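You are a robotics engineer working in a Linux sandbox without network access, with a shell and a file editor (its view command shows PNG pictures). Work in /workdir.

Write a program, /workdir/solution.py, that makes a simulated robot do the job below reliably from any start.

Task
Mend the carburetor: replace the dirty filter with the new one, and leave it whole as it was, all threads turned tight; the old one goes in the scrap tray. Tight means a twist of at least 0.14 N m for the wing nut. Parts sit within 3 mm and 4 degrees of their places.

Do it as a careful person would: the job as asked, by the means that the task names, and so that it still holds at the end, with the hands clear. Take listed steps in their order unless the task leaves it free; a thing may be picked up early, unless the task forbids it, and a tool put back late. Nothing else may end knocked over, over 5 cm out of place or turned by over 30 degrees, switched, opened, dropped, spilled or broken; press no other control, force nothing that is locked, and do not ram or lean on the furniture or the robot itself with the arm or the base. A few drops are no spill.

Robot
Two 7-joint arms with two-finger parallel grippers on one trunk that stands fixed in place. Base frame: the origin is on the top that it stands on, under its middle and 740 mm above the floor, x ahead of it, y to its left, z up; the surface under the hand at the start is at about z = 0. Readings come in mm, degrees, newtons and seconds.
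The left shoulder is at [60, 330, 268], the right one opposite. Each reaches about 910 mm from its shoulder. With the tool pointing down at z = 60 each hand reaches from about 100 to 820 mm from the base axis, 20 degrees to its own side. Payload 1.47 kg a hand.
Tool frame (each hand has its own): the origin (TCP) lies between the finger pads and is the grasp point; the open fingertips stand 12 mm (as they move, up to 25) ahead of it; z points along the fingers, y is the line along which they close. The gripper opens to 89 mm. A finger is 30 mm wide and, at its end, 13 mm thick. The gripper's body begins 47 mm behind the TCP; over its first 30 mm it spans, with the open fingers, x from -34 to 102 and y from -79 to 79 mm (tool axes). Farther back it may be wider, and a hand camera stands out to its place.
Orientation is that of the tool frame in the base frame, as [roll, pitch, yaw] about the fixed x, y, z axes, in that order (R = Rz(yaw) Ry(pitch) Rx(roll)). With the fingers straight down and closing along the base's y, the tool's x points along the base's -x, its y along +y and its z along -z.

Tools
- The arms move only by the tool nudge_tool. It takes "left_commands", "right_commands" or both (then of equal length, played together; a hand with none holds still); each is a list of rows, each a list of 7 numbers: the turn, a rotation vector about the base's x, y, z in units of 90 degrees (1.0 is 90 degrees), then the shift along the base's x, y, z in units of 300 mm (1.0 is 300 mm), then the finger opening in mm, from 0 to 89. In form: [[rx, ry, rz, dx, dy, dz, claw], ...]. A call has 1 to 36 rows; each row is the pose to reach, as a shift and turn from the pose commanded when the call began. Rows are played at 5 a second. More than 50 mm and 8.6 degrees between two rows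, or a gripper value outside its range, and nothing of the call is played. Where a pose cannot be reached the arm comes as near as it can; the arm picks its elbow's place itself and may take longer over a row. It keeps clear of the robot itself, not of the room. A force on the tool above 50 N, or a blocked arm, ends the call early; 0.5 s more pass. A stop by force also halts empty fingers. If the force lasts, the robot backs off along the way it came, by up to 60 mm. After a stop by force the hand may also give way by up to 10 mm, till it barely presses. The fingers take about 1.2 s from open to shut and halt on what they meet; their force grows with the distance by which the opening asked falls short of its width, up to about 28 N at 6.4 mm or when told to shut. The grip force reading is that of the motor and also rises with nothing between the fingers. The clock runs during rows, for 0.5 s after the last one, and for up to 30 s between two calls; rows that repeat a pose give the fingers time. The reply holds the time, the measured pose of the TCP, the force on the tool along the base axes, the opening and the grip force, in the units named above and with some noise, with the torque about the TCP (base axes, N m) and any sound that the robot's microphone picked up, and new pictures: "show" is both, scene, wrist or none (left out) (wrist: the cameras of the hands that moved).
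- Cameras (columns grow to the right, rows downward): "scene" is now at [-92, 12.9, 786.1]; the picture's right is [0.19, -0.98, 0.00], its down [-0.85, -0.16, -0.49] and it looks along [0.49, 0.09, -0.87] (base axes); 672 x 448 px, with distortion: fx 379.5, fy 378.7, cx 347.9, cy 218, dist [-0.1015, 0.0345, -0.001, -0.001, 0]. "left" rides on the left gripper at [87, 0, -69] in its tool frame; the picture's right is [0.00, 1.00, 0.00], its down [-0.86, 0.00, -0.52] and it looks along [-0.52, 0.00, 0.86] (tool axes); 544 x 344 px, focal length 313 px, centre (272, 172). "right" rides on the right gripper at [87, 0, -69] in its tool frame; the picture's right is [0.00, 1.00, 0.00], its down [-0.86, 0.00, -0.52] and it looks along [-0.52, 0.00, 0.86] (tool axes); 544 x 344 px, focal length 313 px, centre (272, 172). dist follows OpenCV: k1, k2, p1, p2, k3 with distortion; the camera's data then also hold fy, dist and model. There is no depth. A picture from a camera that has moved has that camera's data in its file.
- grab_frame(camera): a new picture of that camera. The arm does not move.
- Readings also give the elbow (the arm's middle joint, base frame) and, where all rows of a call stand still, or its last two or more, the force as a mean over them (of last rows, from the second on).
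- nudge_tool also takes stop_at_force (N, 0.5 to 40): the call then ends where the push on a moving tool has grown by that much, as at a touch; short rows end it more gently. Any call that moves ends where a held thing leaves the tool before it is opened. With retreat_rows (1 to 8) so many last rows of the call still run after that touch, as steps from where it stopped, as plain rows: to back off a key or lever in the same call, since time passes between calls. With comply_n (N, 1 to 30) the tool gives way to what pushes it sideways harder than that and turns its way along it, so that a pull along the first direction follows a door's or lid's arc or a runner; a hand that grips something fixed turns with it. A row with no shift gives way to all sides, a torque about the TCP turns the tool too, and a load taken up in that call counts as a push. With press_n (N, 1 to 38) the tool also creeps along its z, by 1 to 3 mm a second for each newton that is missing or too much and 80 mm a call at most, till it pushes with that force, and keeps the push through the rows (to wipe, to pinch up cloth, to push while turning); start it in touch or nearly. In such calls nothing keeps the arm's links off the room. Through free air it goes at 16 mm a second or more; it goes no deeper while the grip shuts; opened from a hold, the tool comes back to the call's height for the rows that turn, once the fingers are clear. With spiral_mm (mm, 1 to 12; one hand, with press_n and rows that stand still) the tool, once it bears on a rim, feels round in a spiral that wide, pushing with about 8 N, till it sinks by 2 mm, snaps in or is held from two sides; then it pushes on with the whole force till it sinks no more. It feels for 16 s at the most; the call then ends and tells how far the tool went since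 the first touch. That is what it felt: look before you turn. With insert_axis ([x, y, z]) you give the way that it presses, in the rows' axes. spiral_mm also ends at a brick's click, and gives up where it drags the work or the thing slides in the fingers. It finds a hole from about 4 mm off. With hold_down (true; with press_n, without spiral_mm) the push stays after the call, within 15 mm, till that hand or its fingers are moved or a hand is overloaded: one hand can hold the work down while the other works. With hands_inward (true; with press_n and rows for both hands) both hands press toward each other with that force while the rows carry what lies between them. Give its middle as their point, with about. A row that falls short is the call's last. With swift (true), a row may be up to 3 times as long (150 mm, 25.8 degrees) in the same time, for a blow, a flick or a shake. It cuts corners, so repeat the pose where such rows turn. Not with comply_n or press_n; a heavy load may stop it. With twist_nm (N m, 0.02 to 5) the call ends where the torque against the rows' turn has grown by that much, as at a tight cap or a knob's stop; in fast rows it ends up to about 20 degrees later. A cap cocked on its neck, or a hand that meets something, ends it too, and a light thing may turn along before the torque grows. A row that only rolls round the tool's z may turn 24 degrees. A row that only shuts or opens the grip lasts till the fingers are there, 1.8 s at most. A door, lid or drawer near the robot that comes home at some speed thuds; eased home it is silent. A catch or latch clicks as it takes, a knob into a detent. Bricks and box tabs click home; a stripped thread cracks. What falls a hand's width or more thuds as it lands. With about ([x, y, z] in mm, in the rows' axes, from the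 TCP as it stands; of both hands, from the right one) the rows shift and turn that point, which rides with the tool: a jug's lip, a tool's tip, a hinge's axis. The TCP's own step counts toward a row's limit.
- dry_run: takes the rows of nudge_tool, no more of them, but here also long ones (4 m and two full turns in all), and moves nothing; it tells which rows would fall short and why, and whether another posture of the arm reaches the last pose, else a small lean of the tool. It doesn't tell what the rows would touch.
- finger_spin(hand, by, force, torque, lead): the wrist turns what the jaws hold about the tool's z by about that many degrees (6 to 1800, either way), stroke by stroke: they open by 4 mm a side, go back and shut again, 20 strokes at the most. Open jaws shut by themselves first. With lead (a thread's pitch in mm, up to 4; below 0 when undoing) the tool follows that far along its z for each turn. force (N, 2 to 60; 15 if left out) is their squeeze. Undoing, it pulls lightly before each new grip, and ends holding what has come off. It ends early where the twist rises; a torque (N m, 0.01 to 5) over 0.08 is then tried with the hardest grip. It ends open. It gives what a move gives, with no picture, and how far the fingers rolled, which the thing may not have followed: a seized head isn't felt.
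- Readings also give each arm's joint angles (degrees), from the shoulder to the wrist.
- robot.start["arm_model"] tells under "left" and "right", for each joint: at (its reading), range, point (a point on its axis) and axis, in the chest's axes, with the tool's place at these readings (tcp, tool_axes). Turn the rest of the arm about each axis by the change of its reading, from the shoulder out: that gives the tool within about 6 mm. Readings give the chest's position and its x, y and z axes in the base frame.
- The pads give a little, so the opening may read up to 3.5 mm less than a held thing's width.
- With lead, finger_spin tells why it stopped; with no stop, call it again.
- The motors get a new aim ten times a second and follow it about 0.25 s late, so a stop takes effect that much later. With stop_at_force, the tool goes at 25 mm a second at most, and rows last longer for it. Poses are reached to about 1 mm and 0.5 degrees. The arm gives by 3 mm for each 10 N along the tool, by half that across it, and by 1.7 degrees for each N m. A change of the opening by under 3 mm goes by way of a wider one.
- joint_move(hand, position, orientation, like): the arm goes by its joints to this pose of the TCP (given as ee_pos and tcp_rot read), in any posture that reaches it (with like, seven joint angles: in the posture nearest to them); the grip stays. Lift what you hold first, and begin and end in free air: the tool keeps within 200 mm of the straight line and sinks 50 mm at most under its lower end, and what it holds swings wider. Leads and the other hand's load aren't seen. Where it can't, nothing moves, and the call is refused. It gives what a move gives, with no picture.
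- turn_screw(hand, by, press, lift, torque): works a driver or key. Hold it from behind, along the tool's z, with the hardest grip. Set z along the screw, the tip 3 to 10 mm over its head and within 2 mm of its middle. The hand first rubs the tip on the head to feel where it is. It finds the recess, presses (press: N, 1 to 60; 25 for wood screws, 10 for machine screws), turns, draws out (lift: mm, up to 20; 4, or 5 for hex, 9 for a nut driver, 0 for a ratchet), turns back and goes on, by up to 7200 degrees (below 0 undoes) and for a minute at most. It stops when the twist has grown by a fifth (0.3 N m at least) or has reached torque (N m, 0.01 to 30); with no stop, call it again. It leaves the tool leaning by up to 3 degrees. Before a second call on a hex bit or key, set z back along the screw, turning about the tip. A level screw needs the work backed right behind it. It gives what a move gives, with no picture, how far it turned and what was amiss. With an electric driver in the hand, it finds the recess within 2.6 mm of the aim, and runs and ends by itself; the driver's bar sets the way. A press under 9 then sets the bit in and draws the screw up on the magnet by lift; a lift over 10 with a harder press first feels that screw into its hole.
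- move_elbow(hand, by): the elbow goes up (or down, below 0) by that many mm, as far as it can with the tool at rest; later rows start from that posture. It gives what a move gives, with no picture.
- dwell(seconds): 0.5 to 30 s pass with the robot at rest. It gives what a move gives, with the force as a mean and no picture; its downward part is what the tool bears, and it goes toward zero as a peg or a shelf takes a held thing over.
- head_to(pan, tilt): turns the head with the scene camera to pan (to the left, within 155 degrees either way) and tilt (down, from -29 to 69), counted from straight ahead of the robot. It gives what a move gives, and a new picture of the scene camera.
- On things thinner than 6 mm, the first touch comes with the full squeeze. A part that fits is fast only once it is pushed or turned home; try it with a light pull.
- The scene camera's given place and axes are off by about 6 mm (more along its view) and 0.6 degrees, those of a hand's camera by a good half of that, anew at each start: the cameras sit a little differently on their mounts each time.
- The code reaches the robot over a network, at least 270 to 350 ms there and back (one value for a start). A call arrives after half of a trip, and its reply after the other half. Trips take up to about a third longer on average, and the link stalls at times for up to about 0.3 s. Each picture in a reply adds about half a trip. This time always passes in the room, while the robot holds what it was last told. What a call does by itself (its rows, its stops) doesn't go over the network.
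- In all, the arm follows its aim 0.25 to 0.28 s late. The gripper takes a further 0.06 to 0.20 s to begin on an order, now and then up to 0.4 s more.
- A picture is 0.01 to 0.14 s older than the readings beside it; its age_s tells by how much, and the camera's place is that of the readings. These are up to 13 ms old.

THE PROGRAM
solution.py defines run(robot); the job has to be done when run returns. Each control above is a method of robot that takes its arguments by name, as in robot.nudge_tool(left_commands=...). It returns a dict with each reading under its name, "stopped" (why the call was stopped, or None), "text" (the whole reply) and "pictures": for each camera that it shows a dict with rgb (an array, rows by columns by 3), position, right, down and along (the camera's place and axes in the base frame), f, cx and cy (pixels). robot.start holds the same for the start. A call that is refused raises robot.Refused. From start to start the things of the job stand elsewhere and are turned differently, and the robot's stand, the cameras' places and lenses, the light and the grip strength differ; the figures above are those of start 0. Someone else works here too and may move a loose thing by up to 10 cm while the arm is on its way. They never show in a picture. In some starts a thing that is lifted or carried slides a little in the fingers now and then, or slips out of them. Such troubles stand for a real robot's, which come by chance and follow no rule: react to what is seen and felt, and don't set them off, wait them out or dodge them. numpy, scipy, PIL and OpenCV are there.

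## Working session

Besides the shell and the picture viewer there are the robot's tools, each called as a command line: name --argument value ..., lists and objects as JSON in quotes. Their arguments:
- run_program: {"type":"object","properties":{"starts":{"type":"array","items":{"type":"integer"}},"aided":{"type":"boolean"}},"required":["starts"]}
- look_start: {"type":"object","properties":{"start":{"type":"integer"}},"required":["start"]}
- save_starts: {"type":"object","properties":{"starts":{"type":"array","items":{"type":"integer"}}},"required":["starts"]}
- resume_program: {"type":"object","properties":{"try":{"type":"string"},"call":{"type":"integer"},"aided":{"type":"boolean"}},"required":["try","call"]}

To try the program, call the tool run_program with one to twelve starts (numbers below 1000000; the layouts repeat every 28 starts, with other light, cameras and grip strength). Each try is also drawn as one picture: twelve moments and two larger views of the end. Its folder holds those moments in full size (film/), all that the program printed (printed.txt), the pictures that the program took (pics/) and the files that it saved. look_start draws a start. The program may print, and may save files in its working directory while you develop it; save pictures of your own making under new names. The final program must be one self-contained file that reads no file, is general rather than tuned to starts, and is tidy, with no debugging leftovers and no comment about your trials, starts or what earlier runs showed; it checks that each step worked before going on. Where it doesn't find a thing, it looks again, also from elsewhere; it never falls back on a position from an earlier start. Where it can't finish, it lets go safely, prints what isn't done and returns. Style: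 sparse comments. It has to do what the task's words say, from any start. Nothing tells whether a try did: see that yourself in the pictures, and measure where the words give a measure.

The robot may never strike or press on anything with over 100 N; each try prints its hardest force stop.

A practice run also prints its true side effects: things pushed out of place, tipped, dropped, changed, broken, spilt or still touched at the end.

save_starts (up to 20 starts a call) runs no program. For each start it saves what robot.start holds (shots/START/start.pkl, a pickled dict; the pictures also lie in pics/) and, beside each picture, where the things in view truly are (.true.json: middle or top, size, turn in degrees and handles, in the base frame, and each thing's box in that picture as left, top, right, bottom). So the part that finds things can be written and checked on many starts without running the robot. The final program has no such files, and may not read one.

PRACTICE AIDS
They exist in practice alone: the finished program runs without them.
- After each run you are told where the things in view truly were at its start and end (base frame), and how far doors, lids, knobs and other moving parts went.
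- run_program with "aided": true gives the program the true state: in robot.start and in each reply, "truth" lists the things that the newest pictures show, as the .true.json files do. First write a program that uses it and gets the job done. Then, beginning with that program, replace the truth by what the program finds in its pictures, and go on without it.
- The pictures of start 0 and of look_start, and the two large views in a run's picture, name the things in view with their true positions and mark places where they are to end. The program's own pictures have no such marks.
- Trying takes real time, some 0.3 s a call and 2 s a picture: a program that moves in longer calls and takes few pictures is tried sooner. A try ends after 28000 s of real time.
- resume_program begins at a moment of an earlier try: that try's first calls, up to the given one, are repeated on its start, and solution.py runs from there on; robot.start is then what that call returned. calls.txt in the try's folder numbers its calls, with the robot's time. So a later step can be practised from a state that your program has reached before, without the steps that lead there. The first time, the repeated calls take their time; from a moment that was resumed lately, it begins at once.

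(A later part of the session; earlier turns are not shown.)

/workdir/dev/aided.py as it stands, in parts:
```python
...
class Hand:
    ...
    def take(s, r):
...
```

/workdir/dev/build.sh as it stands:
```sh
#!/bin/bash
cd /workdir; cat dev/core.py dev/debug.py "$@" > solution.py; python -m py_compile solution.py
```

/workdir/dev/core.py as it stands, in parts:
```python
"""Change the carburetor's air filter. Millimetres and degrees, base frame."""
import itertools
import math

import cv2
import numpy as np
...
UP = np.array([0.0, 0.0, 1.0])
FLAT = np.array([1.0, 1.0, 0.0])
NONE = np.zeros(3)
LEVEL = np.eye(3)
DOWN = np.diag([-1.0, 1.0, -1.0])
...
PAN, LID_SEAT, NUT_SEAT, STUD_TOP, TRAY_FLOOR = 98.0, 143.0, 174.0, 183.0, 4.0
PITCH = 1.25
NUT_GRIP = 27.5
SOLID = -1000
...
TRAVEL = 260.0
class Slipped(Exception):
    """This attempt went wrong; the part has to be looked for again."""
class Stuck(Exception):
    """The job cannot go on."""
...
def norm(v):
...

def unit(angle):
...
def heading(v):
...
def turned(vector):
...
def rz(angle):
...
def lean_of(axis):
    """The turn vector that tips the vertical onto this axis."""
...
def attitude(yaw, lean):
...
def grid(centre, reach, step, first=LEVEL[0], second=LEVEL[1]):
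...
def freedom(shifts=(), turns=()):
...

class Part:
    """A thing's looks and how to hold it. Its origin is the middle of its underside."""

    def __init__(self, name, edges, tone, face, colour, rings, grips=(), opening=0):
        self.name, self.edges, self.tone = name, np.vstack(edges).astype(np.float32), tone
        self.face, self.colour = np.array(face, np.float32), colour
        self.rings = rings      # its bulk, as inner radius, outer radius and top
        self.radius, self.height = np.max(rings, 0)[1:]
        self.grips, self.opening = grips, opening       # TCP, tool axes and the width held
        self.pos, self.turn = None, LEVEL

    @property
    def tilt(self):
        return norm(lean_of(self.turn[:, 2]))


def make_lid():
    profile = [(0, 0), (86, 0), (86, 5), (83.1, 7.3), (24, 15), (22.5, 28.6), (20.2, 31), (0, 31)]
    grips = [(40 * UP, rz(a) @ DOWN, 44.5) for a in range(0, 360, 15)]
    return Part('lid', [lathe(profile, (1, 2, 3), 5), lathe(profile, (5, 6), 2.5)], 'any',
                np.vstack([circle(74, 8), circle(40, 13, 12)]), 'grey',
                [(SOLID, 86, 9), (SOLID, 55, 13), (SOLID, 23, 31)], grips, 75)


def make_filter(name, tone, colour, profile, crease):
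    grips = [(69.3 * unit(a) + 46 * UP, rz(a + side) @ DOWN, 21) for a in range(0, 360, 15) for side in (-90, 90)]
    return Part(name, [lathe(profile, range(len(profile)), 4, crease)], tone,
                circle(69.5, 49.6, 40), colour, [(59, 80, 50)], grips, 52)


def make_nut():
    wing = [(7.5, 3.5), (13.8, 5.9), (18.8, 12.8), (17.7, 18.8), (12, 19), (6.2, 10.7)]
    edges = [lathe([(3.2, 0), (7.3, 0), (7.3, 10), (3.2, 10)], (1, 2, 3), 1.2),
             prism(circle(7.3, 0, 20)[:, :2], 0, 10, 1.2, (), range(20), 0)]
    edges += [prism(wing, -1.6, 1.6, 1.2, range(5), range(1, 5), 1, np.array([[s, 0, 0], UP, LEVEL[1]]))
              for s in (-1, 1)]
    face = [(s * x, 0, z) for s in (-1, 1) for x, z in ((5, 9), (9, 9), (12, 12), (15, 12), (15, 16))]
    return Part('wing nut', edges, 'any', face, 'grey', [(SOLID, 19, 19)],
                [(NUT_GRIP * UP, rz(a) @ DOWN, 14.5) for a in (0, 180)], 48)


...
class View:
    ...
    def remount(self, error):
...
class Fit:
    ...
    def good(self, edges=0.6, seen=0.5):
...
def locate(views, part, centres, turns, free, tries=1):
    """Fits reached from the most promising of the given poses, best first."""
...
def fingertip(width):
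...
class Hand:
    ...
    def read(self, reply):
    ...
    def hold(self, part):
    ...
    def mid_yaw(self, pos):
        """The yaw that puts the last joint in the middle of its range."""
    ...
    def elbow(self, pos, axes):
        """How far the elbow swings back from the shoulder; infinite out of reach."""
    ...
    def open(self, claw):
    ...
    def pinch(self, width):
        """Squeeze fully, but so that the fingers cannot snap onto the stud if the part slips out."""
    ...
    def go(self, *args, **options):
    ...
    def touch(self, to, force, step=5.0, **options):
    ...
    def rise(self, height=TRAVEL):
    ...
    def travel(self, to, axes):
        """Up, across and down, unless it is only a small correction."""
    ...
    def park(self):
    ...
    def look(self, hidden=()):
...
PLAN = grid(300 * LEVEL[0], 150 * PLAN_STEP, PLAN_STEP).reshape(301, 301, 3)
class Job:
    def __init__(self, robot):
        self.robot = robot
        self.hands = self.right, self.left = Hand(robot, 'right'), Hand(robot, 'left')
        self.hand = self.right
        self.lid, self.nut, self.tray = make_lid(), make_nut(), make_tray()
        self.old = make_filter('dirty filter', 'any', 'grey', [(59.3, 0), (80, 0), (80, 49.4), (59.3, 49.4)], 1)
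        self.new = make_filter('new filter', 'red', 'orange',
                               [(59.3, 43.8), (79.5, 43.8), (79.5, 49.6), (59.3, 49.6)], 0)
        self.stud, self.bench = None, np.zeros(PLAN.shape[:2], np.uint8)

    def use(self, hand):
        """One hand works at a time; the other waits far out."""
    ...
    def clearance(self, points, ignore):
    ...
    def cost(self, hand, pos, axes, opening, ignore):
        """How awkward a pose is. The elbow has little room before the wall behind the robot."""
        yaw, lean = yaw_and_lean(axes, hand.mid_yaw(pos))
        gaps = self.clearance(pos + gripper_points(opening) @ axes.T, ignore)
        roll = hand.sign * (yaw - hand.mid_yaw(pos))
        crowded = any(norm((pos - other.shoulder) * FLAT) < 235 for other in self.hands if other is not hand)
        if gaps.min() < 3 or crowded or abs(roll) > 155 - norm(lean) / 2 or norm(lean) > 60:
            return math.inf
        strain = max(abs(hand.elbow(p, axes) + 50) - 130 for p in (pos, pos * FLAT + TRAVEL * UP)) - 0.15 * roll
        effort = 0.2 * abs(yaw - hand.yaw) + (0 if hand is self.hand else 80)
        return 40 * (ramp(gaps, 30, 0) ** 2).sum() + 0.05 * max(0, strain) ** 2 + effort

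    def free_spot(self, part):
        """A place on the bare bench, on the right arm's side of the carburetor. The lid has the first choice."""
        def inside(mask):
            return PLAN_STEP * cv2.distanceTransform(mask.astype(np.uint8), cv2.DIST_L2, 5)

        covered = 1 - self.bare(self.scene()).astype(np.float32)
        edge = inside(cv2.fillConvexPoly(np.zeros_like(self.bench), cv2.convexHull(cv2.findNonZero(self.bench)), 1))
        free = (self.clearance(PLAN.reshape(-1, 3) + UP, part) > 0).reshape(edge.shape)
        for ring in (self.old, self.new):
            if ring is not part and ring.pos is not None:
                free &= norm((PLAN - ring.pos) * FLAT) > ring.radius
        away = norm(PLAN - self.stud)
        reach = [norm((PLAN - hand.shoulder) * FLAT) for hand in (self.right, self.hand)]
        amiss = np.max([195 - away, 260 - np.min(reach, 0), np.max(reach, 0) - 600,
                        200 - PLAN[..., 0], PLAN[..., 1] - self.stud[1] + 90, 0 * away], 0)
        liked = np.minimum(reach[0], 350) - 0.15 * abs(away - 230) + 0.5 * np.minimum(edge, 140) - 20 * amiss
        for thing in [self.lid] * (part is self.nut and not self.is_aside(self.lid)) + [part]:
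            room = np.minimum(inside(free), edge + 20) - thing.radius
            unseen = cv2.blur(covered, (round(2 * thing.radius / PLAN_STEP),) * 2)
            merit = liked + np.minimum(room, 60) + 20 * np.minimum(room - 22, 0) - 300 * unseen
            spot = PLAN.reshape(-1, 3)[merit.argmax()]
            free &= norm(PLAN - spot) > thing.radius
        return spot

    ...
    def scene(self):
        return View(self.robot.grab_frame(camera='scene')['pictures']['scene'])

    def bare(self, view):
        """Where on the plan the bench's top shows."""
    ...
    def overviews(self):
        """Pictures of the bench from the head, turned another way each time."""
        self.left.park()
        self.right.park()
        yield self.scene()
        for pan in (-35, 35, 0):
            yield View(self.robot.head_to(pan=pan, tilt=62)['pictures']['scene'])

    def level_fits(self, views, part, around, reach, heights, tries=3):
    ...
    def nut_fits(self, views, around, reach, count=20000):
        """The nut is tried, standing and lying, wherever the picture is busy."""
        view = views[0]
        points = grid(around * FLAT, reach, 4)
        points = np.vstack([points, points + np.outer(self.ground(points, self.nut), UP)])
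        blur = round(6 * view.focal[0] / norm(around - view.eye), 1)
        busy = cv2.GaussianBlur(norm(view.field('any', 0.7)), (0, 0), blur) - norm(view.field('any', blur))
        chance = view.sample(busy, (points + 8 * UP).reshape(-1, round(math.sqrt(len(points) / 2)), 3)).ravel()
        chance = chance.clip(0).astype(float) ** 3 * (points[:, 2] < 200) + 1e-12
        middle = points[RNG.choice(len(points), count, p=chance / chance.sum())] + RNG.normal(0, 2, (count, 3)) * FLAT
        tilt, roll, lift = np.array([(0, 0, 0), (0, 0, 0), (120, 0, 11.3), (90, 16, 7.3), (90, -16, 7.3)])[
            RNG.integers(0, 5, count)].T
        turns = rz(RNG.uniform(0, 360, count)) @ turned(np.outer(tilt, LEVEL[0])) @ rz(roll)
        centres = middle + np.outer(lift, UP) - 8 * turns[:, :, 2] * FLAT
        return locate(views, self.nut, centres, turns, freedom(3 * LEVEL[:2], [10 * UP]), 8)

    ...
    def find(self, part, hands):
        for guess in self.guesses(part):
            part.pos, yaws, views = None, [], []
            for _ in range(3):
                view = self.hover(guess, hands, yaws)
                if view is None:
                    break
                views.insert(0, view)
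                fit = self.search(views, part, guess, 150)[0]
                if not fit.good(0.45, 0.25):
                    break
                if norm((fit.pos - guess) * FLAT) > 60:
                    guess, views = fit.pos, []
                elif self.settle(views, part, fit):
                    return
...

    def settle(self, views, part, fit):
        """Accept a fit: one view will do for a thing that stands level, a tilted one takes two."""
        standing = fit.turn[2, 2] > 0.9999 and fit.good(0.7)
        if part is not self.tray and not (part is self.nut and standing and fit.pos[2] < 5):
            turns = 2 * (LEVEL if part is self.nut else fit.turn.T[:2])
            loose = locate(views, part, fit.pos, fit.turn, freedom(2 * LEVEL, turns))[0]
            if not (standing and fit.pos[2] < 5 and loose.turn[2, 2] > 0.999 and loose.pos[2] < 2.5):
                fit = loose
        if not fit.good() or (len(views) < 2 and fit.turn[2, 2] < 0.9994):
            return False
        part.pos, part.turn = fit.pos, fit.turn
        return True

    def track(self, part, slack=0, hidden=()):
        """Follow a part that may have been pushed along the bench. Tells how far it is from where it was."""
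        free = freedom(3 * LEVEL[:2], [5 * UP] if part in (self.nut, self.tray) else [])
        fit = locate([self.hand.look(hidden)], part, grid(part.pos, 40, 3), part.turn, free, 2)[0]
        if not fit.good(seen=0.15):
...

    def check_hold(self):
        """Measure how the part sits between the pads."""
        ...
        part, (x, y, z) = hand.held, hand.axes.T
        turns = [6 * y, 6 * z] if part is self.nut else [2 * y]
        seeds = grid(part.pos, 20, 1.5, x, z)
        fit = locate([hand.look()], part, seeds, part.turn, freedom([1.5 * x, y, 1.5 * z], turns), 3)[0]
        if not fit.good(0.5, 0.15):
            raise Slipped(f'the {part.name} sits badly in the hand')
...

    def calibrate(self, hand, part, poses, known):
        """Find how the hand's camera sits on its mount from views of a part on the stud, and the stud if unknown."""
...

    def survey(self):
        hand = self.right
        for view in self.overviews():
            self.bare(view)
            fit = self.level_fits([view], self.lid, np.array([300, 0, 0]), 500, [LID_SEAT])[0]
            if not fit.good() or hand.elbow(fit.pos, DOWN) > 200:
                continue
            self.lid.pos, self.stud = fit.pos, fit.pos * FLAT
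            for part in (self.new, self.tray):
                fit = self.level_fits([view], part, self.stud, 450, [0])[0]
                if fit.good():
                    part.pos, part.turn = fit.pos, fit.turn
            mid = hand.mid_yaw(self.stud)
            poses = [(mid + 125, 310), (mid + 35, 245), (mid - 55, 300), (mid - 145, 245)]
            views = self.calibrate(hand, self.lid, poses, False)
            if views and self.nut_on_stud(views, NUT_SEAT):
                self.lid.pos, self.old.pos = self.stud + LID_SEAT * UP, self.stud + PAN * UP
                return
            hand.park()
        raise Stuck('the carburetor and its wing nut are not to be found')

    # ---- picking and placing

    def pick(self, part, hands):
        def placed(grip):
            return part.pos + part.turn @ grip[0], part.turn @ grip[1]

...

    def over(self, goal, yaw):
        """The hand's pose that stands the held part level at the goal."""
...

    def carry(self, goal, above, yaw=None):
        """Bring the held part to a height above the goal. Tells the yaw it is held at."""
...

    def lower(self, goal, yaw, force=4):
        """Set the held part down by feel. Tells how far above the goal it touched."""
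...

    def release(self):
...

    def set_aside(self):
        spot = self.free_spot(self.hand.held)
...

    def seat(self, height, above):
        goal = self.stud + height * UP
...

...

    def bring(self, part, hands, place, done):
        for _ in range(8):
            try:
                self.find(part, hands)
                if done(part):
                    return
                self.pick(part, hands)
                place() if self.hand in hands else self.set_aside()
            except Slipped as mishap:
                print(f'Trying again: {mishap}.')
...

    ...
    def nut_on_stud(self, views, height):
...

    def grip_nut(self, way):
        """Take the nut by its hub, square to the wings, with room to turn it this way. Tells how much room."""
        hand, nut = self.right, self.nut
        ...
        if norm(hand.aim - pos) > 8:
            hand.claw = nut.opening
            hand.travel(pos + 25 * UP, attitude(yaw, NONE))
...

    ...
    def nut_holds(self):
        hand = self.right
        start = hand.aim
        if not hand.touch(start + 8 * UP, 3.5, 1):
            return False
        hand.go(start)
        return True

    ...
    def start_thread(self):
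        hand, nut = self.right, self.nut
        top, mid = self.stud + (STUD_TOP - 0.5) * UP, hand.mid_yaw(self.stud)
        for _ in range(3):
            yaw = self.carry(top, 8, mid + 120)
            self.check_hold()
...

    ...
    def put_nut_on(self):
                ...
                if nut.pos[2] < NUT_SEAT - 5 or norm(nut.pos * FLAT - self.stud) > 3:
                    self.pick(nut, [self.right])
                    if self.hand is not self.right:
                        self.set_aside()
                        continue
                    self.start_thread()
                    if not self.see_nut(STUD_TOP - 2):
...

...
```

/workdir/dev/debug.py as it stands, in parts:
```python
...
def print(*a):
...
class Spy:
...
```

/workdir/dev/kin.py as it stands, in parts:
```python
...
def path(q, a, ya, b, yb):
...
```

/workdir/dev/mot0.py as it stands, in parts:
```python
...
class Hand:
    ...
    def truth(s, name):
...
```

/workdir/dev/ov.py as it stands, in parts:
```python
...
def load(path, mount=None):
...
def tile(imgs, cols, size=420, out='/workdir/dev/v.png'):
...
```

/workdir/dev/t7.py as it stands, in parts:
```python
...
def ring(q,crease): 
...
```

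```bash
cd /workdir; grep -nE "free_spot|level_fits|search|lower|check_hold|calibrate" runs/021_start53/log.txt | cut -c1-200 | head -20;  python dev/pk.py dev/v.png 2 1 runs/021_start53/000_scene.pkl runs/021_start53/010_scene.pkl; echo; grep -n -B14 -A12 "missed the wing" runs/021_start38/log.txt | cut -c1-200
```

```text
15:calibrate  right mount [0.51, 1.55, -7.72, 0.48, -0.03, 0.02] stud [300.88, 30.26, 0.0]
80:free_spot [ 425. -125.    0.] wing nut [300.6  29.  188.9] yaw -90 tilt 0.0 e0.76 c1.00 s1.00 TRUE [301.0, 28.0, 200.0] yaw -90.0 tilt 0 err [-0.4  1.  -1.6]
84:check_hold  wing nut [ 422.5 -130.3  231.8] yaw -105 tilt 0.1 e0.71 c1.00 s1.00 TRUE [422.0, -129.0, 244.0] yaw -105.0 tilt 0 err [ 0.5 -1.3 -2.7] off [-2.2  0.4 28.5]
89:lower -2.7 wing nut [ 425.3 -125.8   -2.7] yaw -105 tilt 0.1 e0.71 c1.00 s1.00 TRUE [425.0, -124.0, 10.0] yaw -105.0 tilt 0 err [ 0.3 -1.8 -3.2]
95:  search wing nut [ 426.4 -123.1    0. ] t0 e0.72 c1.00 s1.00 sc0.16 | [ 426.4 -123.1    0. ] t0 e0.72 c1.00 s1.00 sc0.16 | [333.4   0.9   0. ] t0 e0.49 c1.00 s1.00 sc0.12 0.4s
100:  search lid [300.6  30.3 143. ] t0 e0.96 c1.00 s0.86 sc0.37 | [247.2 -76.1   0. ] t0 e0.22 c1.00 s1.00 sc0.13 | [247.2 -76.1   0. ] t0 e0.23 c1.00 s1.00 sc0.13 0.2s
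111:free_spot [ 400. -445.    0.] lid [301.   29.1 157.8] yaw -0 tilt 0.1 e0.94 c1.00 s0.97 TRUE [301.0, 29.0, 174.0] yaw 90.0 tilt 0 err [ 0.   0.1 -0.7]
115:check_hold  lid [ 400.7 -445.7  220.2] yaw -0 tilt 0.1 e0.85 c1.00 s0.72 TRUE [400.0, -445.0, 236.0] yaw 90.0 tilt 0 err [ 0.7 -0.6 -0.3] off [ 1.5  0.7 40.6]
119:lower 29.8 lid [ 399.1 -446.3   29.7] yaw -0 tilt 0.2 e0.85 c1.00 s0.72 TRUE [399.0, -445.0, 45.0] yaw 88.0 tilt 17 err [ 0.1 -1.3  0.2]
123:free_spot [ 400. -445.    0.] lid [ 401.1 -445.1  220.5] yaw 0 tilt 0.0 e0.85 c1.00 s0.72 TRUE [401.0, -444.0, 236.0] yaw 88.0 tilt 18 err [ 0.1 -1.1 -0. ]
125:check_hold RAISED Slipped('the lid sits badly in the hand')
127:free_spot [ 400. -445.    0.] lid [ 401.1 -445.1  220.5] yaw 0 tilt 0.0 e0.32 c1.00 s0.72 TRUE [401.0, -444.0, 236.0] yaw 88.0 tilt 18 err [ 0.1 -1.1 -0. ]
129:check_hold RAISED Slipped('the lid sits badly in the hand')
131:free_spot [ 400. -445.    0.] lid [ 401.1 -445.1  220.5] yaw 0 tilt 0.0 e0.34 c0.99 s0.72 TRUE [401.0, -444.0, 236.0] yaw 88.0 tilt 17 err [ 0.1 -1.1 -0. ]
133:check_hold RAISED Slipped('the lid sits badly in the hand')
137:free_spot [ 400. -445.    0.] lid [ 401.1 -445.1  220.5] yaw 0 tilt 0.0 e0.34 c1.00 s0.72 TRUE [401.0, -444.0, 236.0] yaw 88.0 tilt 17 err [ 0.1 -1.1 -0. ]
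139:check_hold RAISED Slipped('the lid sits badly in the hand')
141:free_spot [ 400. -445.    0.] lid [ 401.1 -445.1  220.5] yaw 0 tilt 0.0 e0.34 c0.99 s0.72 TRUE [401.0, -444.0, 236.0] yaw 88.0 tilt 17 err [ 0.1 -1.1 -0. ]
143:check_hold RAISED Slipped('the lid sits badly in the hand')
145:free_spot [ 400. -445.    0.] lid [ 401.1 -445.1  220.5] yaw 0 tilt 0.0 e0.35 c0.99 s0.72 TRUE [401.0, -444.0, 236.0] yaw 88.0 tilt 17 err [ 0.1 -1.1 -0. ]

241-settle True lid [300.5  30.1 143.4] yaw 0 tilt 0.2 e0.94 c1.00 s0.86 TRUE [301.0, 31.0, 159.0] yaw 90.0 tilt 0 err [-0.5 -1.  -0.1]
242-find  lid [300.5  30.1 143.4] yaw 0 tilt 0.2 e0.94 c1.00 s0.86 TRUE [301.0, 31.0, 159.0] yaw 90.0 tilt 0 err [-0.5 -1.  -0.1]
243-  . r nudge 9  [426.9, -235.1, 256.9] a-105 l0 w 79.9 F [-0.2 -0.4  0.5] Mz 0.0 j3 -14 j7 -56 el 26 t 371.6
244-  pic 32 right
245-  search wing nut [ 410.4 -296.8    0. ] t0 e0.76 c1.00 s1.00 sc0.18 | [ 410.3 -296.8    0. ] t0 e0.76 c1.00 s1.00 sc0.18 | [ 541.  -406.7    7.3] t90 e0.37 c1.00 s1.00 sc0.09 1.4s
246-settle True wing nut [ 410.4 -296.8    0. ] yaw -90 tilt 0.0 e0.76 c1.00 s1.00 TRUE [410.0, -297.0, 10.0] yaw -90.0 tilt 0 err [ 0.4  0.2 -0.5]
247-find  wing nut [ 410.4 -296.8    0. ] yaw -90 tilt 0.0 e0.76 c1.00 s1.00 TRUE [410.0, -297.0, 10.0] yaw -90.0 tilt 0 err [ 0.4  0.2 -0.5]
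248-  . r nudge 3  [409.8, -295.6, 258.3] a-90 l0 w 48.2 F [-0.4 -0.5 -1.4] Mz -0.02 j3 -21 j7 -75 el -3 t 374.6
249-  . r nudge 7  [409.5, -298.2, 81.9] a-90 l0 w 48.2 F [-0.4 -0.5  0.5] Mz 0.01 j3 -27 j7 -80 el 77 t 376.9
250-  pic 33 right
251-track 1.0 wing nut [ 410.1 -297.8    0. ] yaw -90 tilt 0.0 e0.83 c1.00 s1.00 TRUE [410.0, -297.0, 10.0] yaw -90.0 tilt 0 err [ 0.1 -0.8 -0.5]
252-  . r nudge 2  [410.9, -300.1, 66.8] a-90 l0 w 48.2 F [ 0.3 -0.5 -0.5] Mz -0.02 j3 -27 j7 -82 el 88 t 378.9
253-  . r nudge 9 {'stop_at_force': 6} [410.3, -297.8, 28.0] a-90 l0 w 48.2 F [-1.  -0.5 -1.1] Mz -0.02 j3 -26 j7 -87 el 126 t 381.5
254-  . r nudge 2  [410.5, -297.8, 28.2] a-90 l0 w 5.7 F [-0.3  0.   0. ] Mz -0.02 j3 -26 j7 -87 el 126 t 383.6
255:Trying again: missed the wing nut.
256-  . r nudge 2  [410.5, -297.8, 28.1] a-90 l0 w 47.2 F [-0.1  0.1  0.1] Mz -0.01 j3 -26 j7 -87 el 127 t 385.5
257-  . r nudge 8  [410.9, -298.6, 260.1] a-90 l0 w 47.2 F [-0.1 -0.1 -0.1] Mz 0.0 j3 -22 j7 -76 el -2 t 387.9
258-recover  
259-  . r nudge 3  [411.5, -236.1, 258.3] a-90 l0 w 80.7 F [-0.3  0.7 -0.6] Mz -0.02 j3 -17 j7 -69 el 12 t 389.6
260-  pic 34 right
261-  search wing nut [ 319.1 -330.4    0. ] t0 e0.74 c1.00 s1.00 sc0.20 | [ 319.1 -330.3    0. ] t0 e0.75 c1.00 s1.00 sc0.20 | [ 319.1 -330.3    0. ] t0 e0.75 c1.00 s1.00 sc0.20 1.3s
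262-  . r nudge 11  [377.3, -314.5, 260.3] a-165 l0 w 80.7 F [-0.5 -0.3  0. ] Mz 0.03 j3 -11 j7 -7 el -45 t 394.3
263-  pic 35 right
264-  search wing nut [ 320.1 -331.     0. ] t0 e0.79 c1.00 s1.00 sc0.21 | [ 320. -331.    0.] t0 e0.77 c1.00 s1.00 sc0.21 | [ 325.3 -325.5   11.3] t120 e0.61 c0.99 s1.00 sc0.13 0.7s
265-settle True wing nut [ 320.1 -331.     0. ] yaw -49 tilt 0.0 e0.79 c1.00 s1.00 TRUE [319.0, -331.0, 10.0] yaw -49.0 tilt 0 err [ 1.1 -0.  -0.5]
266-find  wing nut [ 320.1 -331.     0. ] yaw -49 tilt 0.0 e0.79 c1.00 s1.00 TRUE [319.0, -331.0, 10.0] yaw -49.0 tilt 0 err [ 1.1 -0.  -0.5]
267-  . r nudge 16  [319.4, -330.7, 259.9] a-48 l0 w 47.2 F [-0.6  0.3 -1.1] Mz 0.02 j3 -29 j7 -107 el -78 t 399.6
```

View /workdir/dev/v.png

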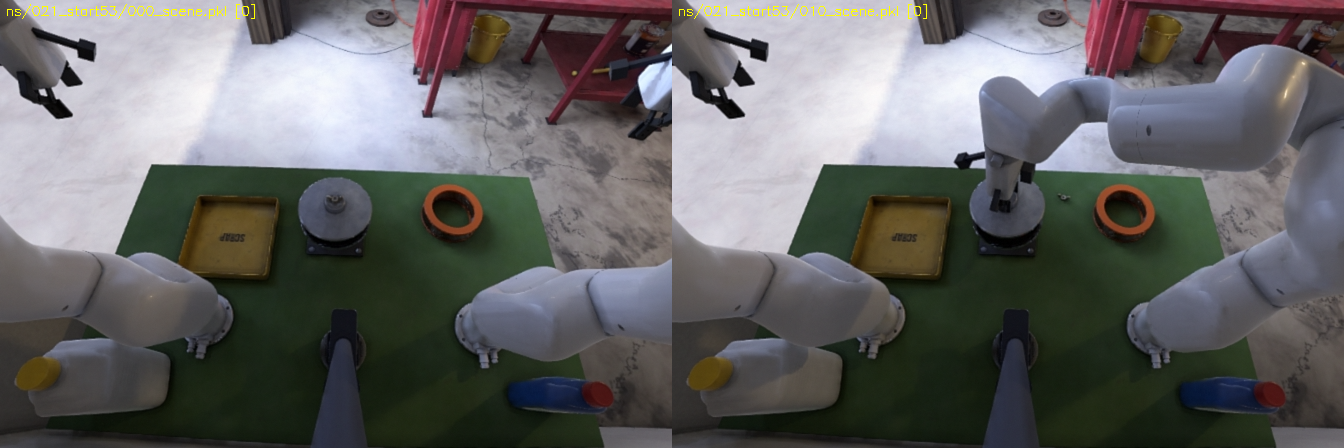

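```bash
cd /workdir; cat > dev/t12.py <<'EOF'
import sys, glob; sys.path.insert(0, '/workdir/dev')
from ov import *
class R:
    start = pickle.load(open('/workdir/shots/0/start.pkl', 'rb'))
j = Job(R)
for f in sorted(glob.glob('/workdir/runs/02[01]_start*/000_scene.pkl')):
    v = load(f); st = np.array(v.truth['air cleaner top']['centre']) * FLAT
    fit = j.level_fits([v], j.new, st, 450, [0])[0]
    lid = j.level_fits([v], j.lid, np.array([300, 0, 0]), 500, [LID_SEAT])[0]
    print(f[14:26], 'new err', (fit.pos - v.truth['new filter']['centre'])[:2], f'e{fit.edges:.2f} c{fit.colour:.2f}', 'lid err', (lid.pos - st)[:2], f'e{lid.edges:.2f}')
EOF
python dev/t12.py; echo; grep -h -B3 "^nut_holds True" runs/021_start{47,40,55}/log.txt | grep -E "stop_at_force|nut_holds" | cut -c1-150; grep -h -B3 "^nut_holds False" runs/021_start*/log.txt | grep -E "nut_holds" | cut -c1-60
```

```text
020_start0/0 new err [ -3.8 -10.2] e1.00 c1.00 lid err [-4.7 -7.1] e0.91
020_start14/ new err [ 3.9 -5.4] e1.00 c1.00 lid err [ 1.6 -1.1] e0.86
020_start2/0 new err [-8.2  5.6] e1.00 c1.00 lid err [-10.    0.3] e0.90
020_start21/ new err [4.5 2.4] e1.00 c1.00 lid err [5.5 5. ] e0.88
020_start26/ new err [ -3.7 -12.2] e1.00 c1.00 lid err [-2.  -9.9] e0.92
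020_start3/0 new err [-0.2  3.4] e1.00 c1.00 lid err [-2.9  1.2] e0.92
020_start4/0 new err [8.9 7.3] e1.00 c1.00 lid err [8.4 7.5] e0.91
020_start5/0 new err [19.4 -1.4] e1.00 c1.00 lid err [18.5 -0.7] e0.88
020_start6/0 new err [-7. -3.] e1.00 c1.00 lid err [-3.2 -2.6] e0.92
020_start7/0 new err [6.8 8.7] e1.00 c1.00 lid err [6.2 7.7] e0.93
020_start8/0 new err [ 1.  -4.7] e1.00 c1.00 lid err [ 2.7 -1.6] e0.91
020_start9/0 new err [-0.1 -3.7] e1.00 c1.00 lid err [ 3.5 -4.7] e0.90
021_start38/ new err [-16.   -0.9] e1.00 c1.00 lid err [-16.5  -1.9] e0.88
021_start40/ new err [-6.7  5. ] e1.00 c1.00 lid err [-8.8  2.6] e0.93
021_start41/ new err [-9.6  5.2] e1.00 c1.00 lid err [-8.1  5.9] e0.91
021_start44/ new err [6.1 0.2] e1.00 c1.00 lid err [8.1 1.5] e0.93
021_start45/ new err [-5.8  1.2] e1.00 c1.00 lid err [-5.5 -0.6] e0.93
021_start47/ new err [-1.4  9.1] e1.00 c1.00 lid err [-1.7  1.2] e0.92
021_start48/ new err [ -5.3 -19. ] e1.00 c1.00 lid err [ -2.  -16.9] e0.91
021_start49/ new err [0.5 1.1] e1.00 c1.00 lid err [-0.5  1.4] e0.89
021_start50/ new err [18.3  6.4] e1.00 c1.00 lid err [18.4  7.1] e0.86
021_start51/ new err [-10.4  -1.5] e1.00 c1.00 lid err [-10.8  -0.5] e0.95
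021_start53/ new err [-20.1  23.2] e1.00 c0.99 lid err [-14.2  10.7] e0.90
021_start55/ new err [5.3 0.4] e1.00 c1.00 lid err [5.1 1.3] e0.92

  . r nudge 9 {'stop_at_force': 3.5} [300.0, 28.0, 207.7] a-90 l0 w 14.2 F [ 0.3  0.3 -0.4] Mz 0.02 j3 23 j7 -36 el 62 t 136.6
nut_holds True wing nut [299.3  30.2 180.1] yaw -90 tilt 0.0 e0.68 c1.00 s1.00 TRUE [300.0, 30.0, 191.0] yaw -91.0 tilt 0 err [-0.7  0.2 -1.4]
  . r nudge 9 {'stop_at_force': 3.5} [300.0, 31.5, 209.4] a-90 l0 w 14.5 F [2.7 2.6 0.3] Mz -0.02 j3 23 j7 -36 el 64 t 148.9
nut_holds True wing nut [299.3  30.2 180.7] yaw -90 tilt 0.0 e0.68 c1.00 s1.00 TRUE [300.0, 30.0, 191.0] yaw 89.0 tilt 0 err [-0.7  0.2 -0.8]
  . r nudge 9 {'stop_at_force': 3.5} [299.9, 28.9, 208.8] a-90 l0 w 14.8 F [ 1.1 -3.2 -0.2] Mz 0.0 j3 24 j7 -36 el 64 t 160.9
nut_holds True wing nut [299.3  30.2 181.3] yaw -90 tilt 0.0 e0.68 c1.00 s1.00 TRUE [300.0, 31.0, 194.0] yaw -88.0 tilt 1 err [-0.7 -0.8 -3.2]
  . r nudge 9 {'stop_at_force': 3.5} [299.9, 28.8, 207.5] a-274 l0 w 14.7 F [-0.9  0.6 -0.4] Mz 0.02 j3 26 j7 148 el 63 t 422.7
nut_holds True wing nut [299.9  28.5 181.3] yaw 87 tilt 0.9 e0.73 c1.00 s1.00 TRUE [300.0, 30.0, 191.0] yaw -93.0 tilt 0 err [-0.2 -1.4 -0.2]
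  . r nudge 9 {'stop_at_force': 3.5} [300.2, 31.9, 207.3] a-90 l0 w 14.2 F [-0.5 -0.1  0.7] Mz 0.08 j3 24 j7 -36 el 67 t 135.6
nut_holds True wing nut [300.6  29.4 180.5] yaw -91 tilt 0.0 e0.75 c0.99 s1.00 TRUE [300.0, 30.0, 191.0] yaw -91.0 tilt 0 err [ 0.6 -0.6 -1. ]
  . r nudge 9 {'stop_at_force': 3.5} [299.9, 28.9, 209.2] a-90 l0 w 14.4 F [-1.4 -3.2 -0.4] Mz 0.01 j3 24 j7 -37 el 61 t 148.3
nut_holds True wing nut [300.6  29.4 181.2] yaw -91 tilt 0.0 e0.75 c0.99 s1.00 TRUE [300.0, 30.0, 191.0] yaw 89.0 tilt 0 err [ 0.6 -0.6 -0.3]
  . r nudge 9 {'stop_at_force': 3.5} [299.6, 29.1, 207.6] a-274 l0 w 14.6 F [ 4.6  2.  -0.2] Mz 0.08 j3 12 j7 149 el 66 t 412.5
nut_holds True wing nut [299.9  29.5 181. ] yaw 86 tilt 0.3 e0.72 c1.00 s1.00 TRUE [300.0, 30.0, 191.0] yaw 87.0 tilt 0 err [-0.2 -0.5 -0.5]
  . r nudge 9 {'stop_at_force': 3.5} [299.9, 80.6, 208.8] a-270 l1 w 14.2 F [-0.6  0.4  0.8] Mz -0.03 j3 14 j7 150 el 95 t 398.0
nut_holds True wing nut [300.7  80.  181.4] yaw -90 tilt 1.0 e0.76 c1.00 s1.00 TRUE [300.0, 80.0, 191.0] yaw -90.0 tilt 0 err [ 0.6 -0.2 -0.1]
nut_holds False wing nut [300.   29.3 181.7] yaw -90 tilt 0.
nut_holds False wing nut [300.6  29.4 181.8] yaw -91 tilt 0.
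nut_holds False wing nut [299.7  29.4 181.2] yaw -90 tilt 0.
nut_holds False wing nut [301.   30.2 180.9] yaw -91 tilt 0.
nut_holds False wing nut [299.3  30.2 181.9] yaw -90 tilt 0.
nut_holds False wing nut [300.   30.6 181.3] yaw -90 tilt 0.
nut_holds False wing nut [299.   29.9 181.2] yaw -90 tilt 0.
nut_holds False wing nut [300.  130.6 181.6] yaw -90 tilt 0.
nut_holds False wing nut [300.8  29.8 181.3] yaw -90 tilt 0.
nut_holds False wing nut [300.9  30.3 181.3] yaw -90 tilt 0.
nut_holds False wing nut [300.7  79.7 180.3] yaw -89 tilt 0.
```

```bash
cd /workdir; for s in 45 48; do echo == $s; grep -B6 -A7 "slipped out\.$" runs/021_start$s/log.txt | cut -c1-200; done
```

```text
== 45
  . r nudge 2  [396.4, -434.8, 79.0] a-105 l0 w 74.8 F [ 0.4 -0.5  0.2] Mz 0.01 j3 -46 j7 -84 el 67 t 334.8
  . r nudge 9 {'stop_at_force': 6} [395.1, -435.3, 40.7] a-105 l0 w 74.8 F [ 0.6 -0.2 -0.3] Mz 0.0 j3 -48 j7 -94 el 113 t 337.4
  . r nudge 2  [395.0, -435.4, 40.8] a-105 l0 w 46.4 F [ 0.  -0.   0.1] Mz 0.01 j3 -48 j7 -94 el 113 t 339.4
  . r nudge 4  [395.5, -435.3, 55.8] a-105 l0 w 46.4 F [ 0.3  0.2 -2.2] Mz 0.0 j3 -48 j7 -89 el 94 t 341.0
  . r nudge 7  [396.2, -435.0, 261.9] a-105 l0 w 34.9 F [-0.2  0.   0.5] Mz 0.0 j3 -35 j7 -77 el -28 t 343.3
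     >> heard: thud
Trying again: the lid slipped out.
  . r nudge 2  [396.1, -435.0, 261.6] a-105 l0 w 56.9 F [-0.1 -0.  -0.2] Mz 0.0 j3 -35 j7 -77 el -30 t 344.9
recover  lid [ 396.4 -434.1  221.1] yaw -0 tilt 0.0 e0.96 c1.00 s0.97 TRUE [402.0, -436.0, 16.0] yaw 87.0 tilt 0 err [ -5.6   1.9 220.6]
  . r nudge 3  [411.8, -375.5, 258.7] a-105 l0 w 79.8 F [-0.5 -0.8  0.1] Mz 0.01 j3 -29 j7 -70 el -12 t 346.5
  pic 30 right
  search lid [ 403.2 -435.2    0. ] t0 e0.96 c1.00 s1.00 sc0.46 | [ 444.3 -466.8    0. ] t0 e0.18 c0.54 s1.00 sc0.09 | [ 412.4 -508.7  143. ] t0 e0.30 c0.90 s0.83 sc0.08 0.3s
settle True lid [ 403.2 -435.2    0. ] yaw -0 tilt 0.0 e0.95 c1.00 s1.00 TRUE [402.0, -436.0, 16.0] yaw 87.0 tilt 0 err [ 1.2  0.8 -0.5]
find  lid [ 403.2 -435.2    0. ] yaw -0 tilt 0.0 e0.95 c1.00 s1.00 TRUE [402.0, -436.0, 16.0] yaw 87.0 tilt 0 err [ 1.2  0.8 -0.5]
--
  . r nudge 2  [405.9, -272.4, 67.7] a-92 l0 w 47.7 F [0.1 1.  0. ] Mz -0.04 j3 -29 j7 -75 el 89 t 389.3
  . r nudge 10 {'stop_at_force': 6} [406.2, -271.5, 27.5] a-92 l0 w 47.7 F [0.1 0.4 0.4] Mz 0.0 j3 -28 j7 -82 el 126 t 392.2
  . r nudge 2  [406.1, -271.5, 27.4] a-92 l0 w 14.4 F [ 0.1 -0.2 -0. ] Mz 0.02 j3 -28 j7 -82 el 126 t 394.2
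  . r nudge 5  [406.0, -271.5, 42.2] a-92 l0 w 14.4 F [ 0.3 -0.4  0.6] Mz 0.0 j3 -28 j7 -79 el 110 t 396.0
  . r nudge 8  [406.7, -272.0, 239.2] a-92 l1 w 5.5 F [-0.1 -0.4  1. ] Mz 0.03 j3 -24 j7 -69 el 4 t 398.4
     >> stopped in row 8 (right hand): the held thing left the tool; the commanded pose is now the measured one
Trying again: the wing nut slipped out.
  . r nudge 2  [405.6, -271.9, 236.6] a-92 l1 w 48.4 F [-0.1 -0.2 -0.1] Mz 0.01 j3 -24 j7 -69 el 6 t 400.2
  . r nudge 2  [405.9, -272.0, 257.4] a-92 l1 w 48.4 F [0.2 1.  0.6] Mz -0.01 j3 -23 j7 -69 el 0 t 401.4
recover  wing nut [ 407.  -272.4  211.8] yaw -92 tilt 0.7 e0.82 c1.00 s1.00 TRUE [361.0, -272.0, 7.0] yaw -91.0 tilt 90 err [ 45.9  -0.4 214.3]
  . r nudge 3  [405.8, -211.2, 257.7] a-90 l0 w 80.4 F [ 0.5 -0.7  0.5] Mz 0.0 j3 -18 j7 -64 el 22 t 403.0
  pic 37 right
  search wing nut [ 352.5 -271.8    7.3] t90 e0.87 c1.00 s1.00 sc0.22 | [ 352.5 -271.8    7.3] t90 e0.87 c1.00 s1.00 sc0.22 | [ 353.2 -272.3   11.3] t120 e0.70 c1.00 s1.00 sc0.18 0.7s
settle False wing nut None yaw -92 tilt 0.7 e0.86 c1.00 s1.00 TRUE [361.0, -272.0, 7.0] yaw -91.0 tilt 90 err [-361.  272.   -7.]
== 48
  pic 5 scene
free_spot [ 410. -340.    0.] wing nut [299.8  30.8 190.8] yaw -90 tilt 0.0 e0.70 c1.00 s1.00 TRUE [300.0, 31.0, 201.0] yaw -91.0 tilt 0 err [-0.2 -0.2 -0.7]
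  . r nudge 3  [299.9, 29.6, 261.3] a-90 l1 w 14.6 F [-0.2 -0.4  0.4] Mz 0.0 j3 24 j7 -36 el 50 t 166.4
  . r nudge 13  [418.5, -280.3, 261.9] a-90 l1 w 5.5 F [-0.2  0.2 -0.5] Mz -0.03 j3 -5 j7 -80 el 0 t 169.6
     >> heard: thud
     >> stopped in row 12 (right hand): the held thing left the tool; the commanded pose is now the measured one
Trying again: the wing nut slipped out.
  . r nudge 2  [418.9, -278.1, 261.7] a-90 l1 w 47.4 F [-0.2  0.  -0. ] Mz 0.02 j3 -5 j7 -79 el 4 t 171.4
recover  wing nut [ 418.5 -280.3  234.4] yaw -91 tilt 0.1 e0.70 c1.00 s1.00 TRUE [408.0, -159.0, 10.0] yaw -91.0 tilt 0 err [  10.5 -121.3  233.9]
  . r nudge 3  [417.7, -218.8, 261.5] a-90 l0 w 79.6 F [-0.1  0.5  0.1] Mz -0.02 j3 0 j7 -73 el 14 t 173.0
  pic 6 right
  search wing nut [ 275.4 -223.4    0. ] t0 e0.50 c1.00 s1.00 sc0.11 | [ 275.3 -223.5    0. ] t0 e0.51 c1.00 s1.00 sc0.11 | [ 290.3 -167.6    7.3] t90 e0.50 c1.00 s1.00 sc0.10 0.6s
  . r nudge 3  [417.0, -218.4, 319.5] a-90 l0 w 79.6 F [ 0.9 -0.1  0.4] Mz -0.02 j3 0 j7 -73 el 8 t 175.6
  . r joint 0  [396.4, -564.4, 380.3] a-105 l0 w 79.6 F [ 0.1  0.3 -1.4] Mz -0.01 j3 -46 j7 -97 el 16 t 178.4
```

```bash
cd /workdir; python - <<'EOF'
s = open('dev/core.py').read()
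def rep(a, b, n=1):
    global s
    assert s.count(a) == n, (s.count(a), a)
    s = s.replace(a, b)
def block(start, end, new):
    global s
    a = s.index(start); b = s.index(end, a)
    s = s[:a] + new + s[b:]

# scene camera correction
rep("self.stud, self.bench = None, np.zeros(PLAN.shape[:2], np.uint8)",
    "self.stud, self.bench, self.taken = None, np.zeros(PLAN.shape[:2], np.uint8), []\n        self.head_mount = np.zeros(6)")
rep("['pictures']['scene'])\n\n    def bare", "['pictures']['scene'], self.head_mount)\n\n    def bare")
rep("tilt=62)['pictures']['scene'])", "tilt=62)['pictures']['scene'], self.head_mount)")
block("    def survey(self):", "    # ---- picking and placing", '''    def survey(self):
        hand = self.right
        for view in self.overviews():
            rough = self.level_fits([view], self.lid, np.array([300, 0, 0]), 500, [LID_SEAT])[0]
            if not rough.good() or hand.elbow(rough.pos, DOWN) > 200:
                continue
            self.lid.pos, self.stud = rough.pos, rough.pos * FLAT
            mid = hand.mid_yaw(self.stud)
            poses = [(mid + 125, 310), (mid + 35, 245), (mid - 55, 300), (mid - 145, 245)]
            views = self.calibrate(hand, self.lid, poses, False)
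            if views and self.nut_on_stud(views, NUT_SEAT):
                break
            hand.park()
        else:
            raise Stuck('the carburetor and its wing nut are not to be found')
        self.lid.pos, self.old.pos = self.stud + LID_SEAT * UP, self.stud + PAN * UP
        self.head_mount[:3] = view.axes @ (self.lid.pos - rough.pos)
        view.remount(self.head_mount)
        self.bare(view)
        for part in (self.new, self.tray):
            fit = self.level_fits([view], part, self.stud, 450, [0])[0]
            if fit.good():
                part.pos, part.turn = fit.pos, fit.turn
        self.find(self.new, [hand])

''')
rep('''        for ring in (self.old, self.new):
            if ring is not part and ring.pos is not None:
                free &= norm((PLAN - ring.pos) * FLAT) > ring.radius
''', '''        for centre in [ring.pos for ring in (self.old, self.new) if ring is not part] + self.taken:
            free &= norm((PLAN - centre) * FLAT) > 60
''')
rep("(self.clearance(PLAN.reshape(-1, 3) + UP, part) > 0)", "(self.clearance(PLAN.reshape(-1, 3) + UP, part) > 0)")

# nut seeds hidden by the carburetor
rep('''        chance = chance.clip(0).astype(float) ** 3 * (points[:, 2] < 200) + 1e-12
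''', '''        on_sight = points + (view.eye - points) * ((LID_SEAT - points[:, 2:]) / (view.eye[2] - points[:, 2:]))
        hidden = (points[:, 2] < PAN) & (norm((on_sight - self.stud) * FLAT) < 78)
        chance = chance.clip(0).astype(float) ** 3 * ((points[:, 2] < 200) & ~hidden) + 1e-12
''')
block("    def settle(self, views, part, fit):", "    def track(self", '''    def settle(self, views, part, fit):
        """Accept a fit: one view will do for a thing that stands level, a tilted one takes two."""
        if part is self.nut:
            resting = part.lowest(fit.pos, fit.turn) < 1
            free = freedom(LEVEL[:2], [3 * UP, 6 * fit.turn[:, 2]]) if resting else freedom(2 * LEVEL, 3 * LEVEL)
            fit = locate(views, part, fit.pos, fit.turn, free)[0]
        elif part is not self.tray:
            loose = locate(views, part, fit.pos, fit.turn, freedom(2 * LEVEL, 2 * fit.turn.T[:2]))[0]
            standing = fit.turn[2, 2] > 0.9999 and fit.pos[2] < 5 and fit.good(0.7)
            if not (standing and loose.turn[2, 2] > 0.999 and loose.pos[2] < 2.5):
                fit = loose
        if not fit.good() or (len(views) < 2 and not (fit.turn[2, 2] > 0.9994 and fit.good(0.66))):
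            return False
        part.pos, part.turn = fit.pos, fit.turn
        return True

''')
rep('''        return norm(lean_of(self.turn[:, 2]))

''', '''        return norm(lean_of(self.turn[:, 2]))

    def lowest(self, pos, turn):
        return pos[2] + (self.edges[:, :3] @ turn[2]).min()

''')
block("        turns = [6 * y, 6 * z] if part is self.nut", "        if not fit.good(0.5, 0.15):", '''        view, shifts = hand.look(), grid(NONE, 20, 1.5, x, z)
        free = freedom([1.5 * x, y, 1.5 * z], [6 * y, 6 * z] if part is self.nut else [2 * y])
        for swings in ([0], range(-30, 31, 6)):
            spin = turned(np.outer(np.repeat(swings, len(shifts)), y))
            seeds = hand.pos + spin @ (part.pos - hand.pos) + np.tile(shifts, (len(swings), 1))
            fit = locate([view], part, seeds, spin @ part.turn, free, 3)[0]
            if fit.good(0.6, 0.15):
                break
''')
block("    def pick(self, part, hands):", "    def over(self", '''    def best_grip(self, part, hands, grips):
        return min(((self.cost(h, part.pos + part.turn @ g.point + 2 * UP, part.turn @ g.axes, g.opening, part)
                     + g.cost + (0 if h in hands else 800), h, g) for h in self.hands for g in grips),
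                   key=lambda option: option[0])

    def pick(self, part, hands, grips):
        for _ in range(4):
            cost, hand, grip = self.best_grip(part, hands, grips)
            if cost == math.inf:
                raise Stuck(f'the {part.name} is out of reach')
            axes = part.turn @ grip.axes
            self.use(hand).claw = grip.opening
            hand.travel(part.pos + part.turn @ grip.point - 55 * axes[:, 2], axes)
            if self.track(part) < 4:
                break
        else:
            raise Slipped(f'the {part.name} does not keep still')
        pos, axes = part.pos + part.turn @ grip.point, part.turn @ grip.axes
        hand.travel(pos - 40 * axes[:, 2], axes)
        if hand.touch(pos, 6) and norm(hand.pos - pos) > 3:
            raise Slipped(f'the fingers met something above the {part.name}')
        if hand.pinch(grip.width) < -4:
            raise Slipped(f'missed the {part.name}')
        part.pos = part.pos + hand.axes[:, 1] * ((hand.pos - pos) @ hand.axes[:, 1])
        hand.hold(part)
        hand.go(hand.aim - 15 * hand.axes[:, 2], step=5)

''')
block("    def carry(self, goal, above, yaw=None):", "    def lower(self", '''    def carry(self, goal, above, rolls=range(-150, 151, 3), look=True):
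        """Bring the held part to a height above the goal. Tells the yaw it is held at."""
        hand, part = self.hand, self.hand.held

        def cost(a):
            pos, axes = self.over(goal, a)
            as_it_was = abs(heading((axes @ hand.twist)[:, 0])) if part is self.lid else 0
            return self.cost(hand, pos + 2 * UP, axes, hand.width + 20, part) + as_it_was

        yaw = min(hand.mid_yaw(goal) + np.array(rolls), key=cost)
        if cost(yaw) == math.inf and len(rolls) > 1:
            self.taken.append(goal)
            raise Slipped(f'no room to set the {part.name} down')
        pos, axes = self.over(goal, yaw)
        hand.travel(pos * FLAT + TRAVEL * UP, axes)
        if look:
            self.check_hold()
        if above is not None:
            hand.travel(*self.over(goal + above * UP, yaw))
        return yaw

''')
block("    def set_aside(self):", "    def seat(self", '''    def set_aside(self, look=True, **options):
        spot = self.free_spot(self.hand.held)
        if self.lower(spot, self.carry(spot, 55, look=look, **options)) > 12 and look:
            self.taken.append(spot)
            raise Slipped('the spot is taken')
        self.release()

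''')
rep('''        for _ in range(3):
            try:
                if hand.held and hand.width > hand.claw + 3:
                    hand.rise()
                    self.set_aside()
''', '''        for attempt in range(4):
            try:
                if hand.held and hand.width > hand.claw + 3:
                    hand.rise()
                    self.set_aside(look=attempt == 0)
''')
rep('''                if done(part):
                    return
                self.pick(part, hands)
                place() if self.hand in hands else self.set_aside()
''', '''                if done(part):
                    return
                if self.take(part, hands):
                    place()
''')
rep('''    def bring(self, part, hands, place, done):
''', '''    def take(self, part, hands):
        """Get the part into one of these hands, or else make that easier for the next attempt."""
        if part is self.nut and part.tilt > 45:
            self.turn_nut_up()
            return False
        self.pick(part, hands, part.grips)
        if self.hand not in hands:
            self.set_aside()
        return self.hand in hands

    def bring(self, part, hands, place, done):
''')
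rep('''                    self.pick(nut, [self.right])
                    if self.hand is not self.right:
                        self.set_aside()
                        continue
''', '''                    if not self.take(nut, [self.right]):
                        continue
''')
rep("top, mid = self.stud + (STUD_TOP - 0.5) * UP, hand.mid_yaw(self.stud)", "top = self.stud + (STUD_TOP - 0.5) * UP")
rep("yaw = self.carry(top, 8, mid + 120)", "yaw = self.carry(top, 8, [120])")
rep('''        start = hand.aim
        if not hand.touch(start + 8 * UP, 3.5, 1):
            return False
''', '''        start = hand.aim
        if not all(hand.touch(start + 8 * UP, 3.5, 1) for _ in range(3)):       # coming free also gives a jolt
            return False
''')
rep('''    def grip_nut(self, way):
''', '''    def turn_nut_up(self):
        """Take the lying nut by its wing tips and tip it until it falls onto its base, or at least onto its hub."""
        nut = self.nut
        along, tilt = unit(heading(nut.turn[:, 2])), nut.tilt
        point = nut.pos * FLAT + 22 * along + (nut.lowest(nut.pos, nut.turn) + fingertip(37) - 0.5) * UP
        self.pick(nut, [self.right], [
            Grip((point + shift * along - nut.pos) @ nut.turn, nut.turn.T @ attitude(heading(along) + yaw, NONE),
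                 36, 56, cost) for yaw, shift, cost in ((180, 0, 0), (0, -8, 400))])
        hand = self.hand
        camera_on_top = hand.axes[:, 0] @ along > 0
        angle = 62 if camera_on_top and tilt < 105 else max(tilt - 90, 0)
        # Stand-in pose: setting it down level leans the hand by that angle.
        nut.pos = nut.pos * FLAT + nut.lowest(nut.pos, nut.turn) * UP
        nut.turn = turned(angle * np.cross(UP, along))
        hand.hold(nut)
        self.set_aside(look=False, rolls=np.r_[-120:-44:5, 45:121:5])

    def grip_nut(self, way):
''')
rep("norm(lean) > 60:", "norm(lean) > 66:")
# grips
rep("import itertools\nimport math\n", "import itertools\nimport math\nfrom collections import namedtuple\n")
rep('''class Part:
    """A thing's looks''', '''Grip = namedtuple('Grip', 'point axes width opening cost', defaults=[0])


class Part:
    """A thing's looks''')
rep("rings, grips=(), opening=0):", "rings, grips=()):")
rep("        self.grips, self.opening = grips, opening       # TCP, tool axes and the width held\n", "        self.grips = grips\n")
rep("grips = [(40 * UP, rz(a) @ DOWN, 44.5) for", "grips = [Grip(40 * UP, rz(a) @ DOWN, 44.5, 75) for")
rep("(SOLID, 23, 31)], grips, 75)", "(SOLID, 23, 31)], grips)")
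rep("    grips = [(69.3 * unit(a) + 46 * UP, rz(a + side) @ DOWN, 21) for a in range(0, 360, 15) for side in (-90, 90)]",
    "    grips = [Grip(69.3 * unit(a) + 46 * UP, rz(a + side) @ DOWN, 21, 52)\n             for a in range(0, 360, 15) for side in (-90, 90)]")
rep("[(59, 80, 50)], grips, 52)", "[(59, 80, 50)], grips)")
rep("[(NUT_GRIP * UP, rz(a) @ DOWN, 14.5) for a in (0, 180)], 48)", "[Grip(NUT_GRIP * UP, rz(a) @ DOWN, 14.5, NUT_OPENING) for a in (0, 180)])")
rep("NUT_GRIP = 27.5", "NUT_GRIP, NUT_OPENING = 27.5, 48")
s = s.replace("nut.opening", "NUT_OPENING")
open('dev/core.py', 'w').write(s)
EOF
cat > dev/x_stand.py <<'EOF'

def run(robot):
    r = Spy(robot); job = Job(r)
    job.right.mount = np.array(MOUNT); job.stud = np.array(STUD)
    job.lid.pos = job.stud + LID_SEAT * UP; job.old.pos = np.array(OLD); job.new.pos = np.array(NEW); job.tray.pos = job.stud + [-20, 280, 0]
    job.nut.pos = np.array(NUT); job.bare(job.scene())
    try:
        job.bring(job.nut, job.hands, job.set_aside, job.is_aside)
    except Stuck as e: print('Stopped', e)
EOF
grep -h "^calibrate  right" runs/021_start45/log.txt runs/021_start44/log.txt; tail -3 runs/021_start45/calls.txt runs/021_start44/calls.txt
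cat > dev/cfg.py <<'EOF'

EOF
```

```text
calibrate  right mount [1.16, 3.71, 2.1, 0.18, -0.16, -0.07] stud [300.98, 30.25, 0.0]
calibrate  right mount [-0.17, 2.17, 0.17, -0.08, -0.0, -0.01] stud [299.17, 29.82, 0.0]tail: option used in invalid context -- 3
```

```bash
cd /workdir; tail -n 1 runs/021_start45/calls.txt; tail -n 1 runs/021_start44/calls.txt; cat > dev/cfg.py <<'EOF'

MOUNT = [1.16, 3.71, 2.1, 0.18, -0.16, -0.07]; STUD = [300.98, 30.25, 0.0]; OLD = [280., 310, 4]; NEW = [301., 30, 98]; NUT = [360., -270, 0]
EOF
dev/build.sh dev/cfg.py dev/x_stand.py
```

```text
207 414.1 s joint_move
86 194.3 s joint_move
```

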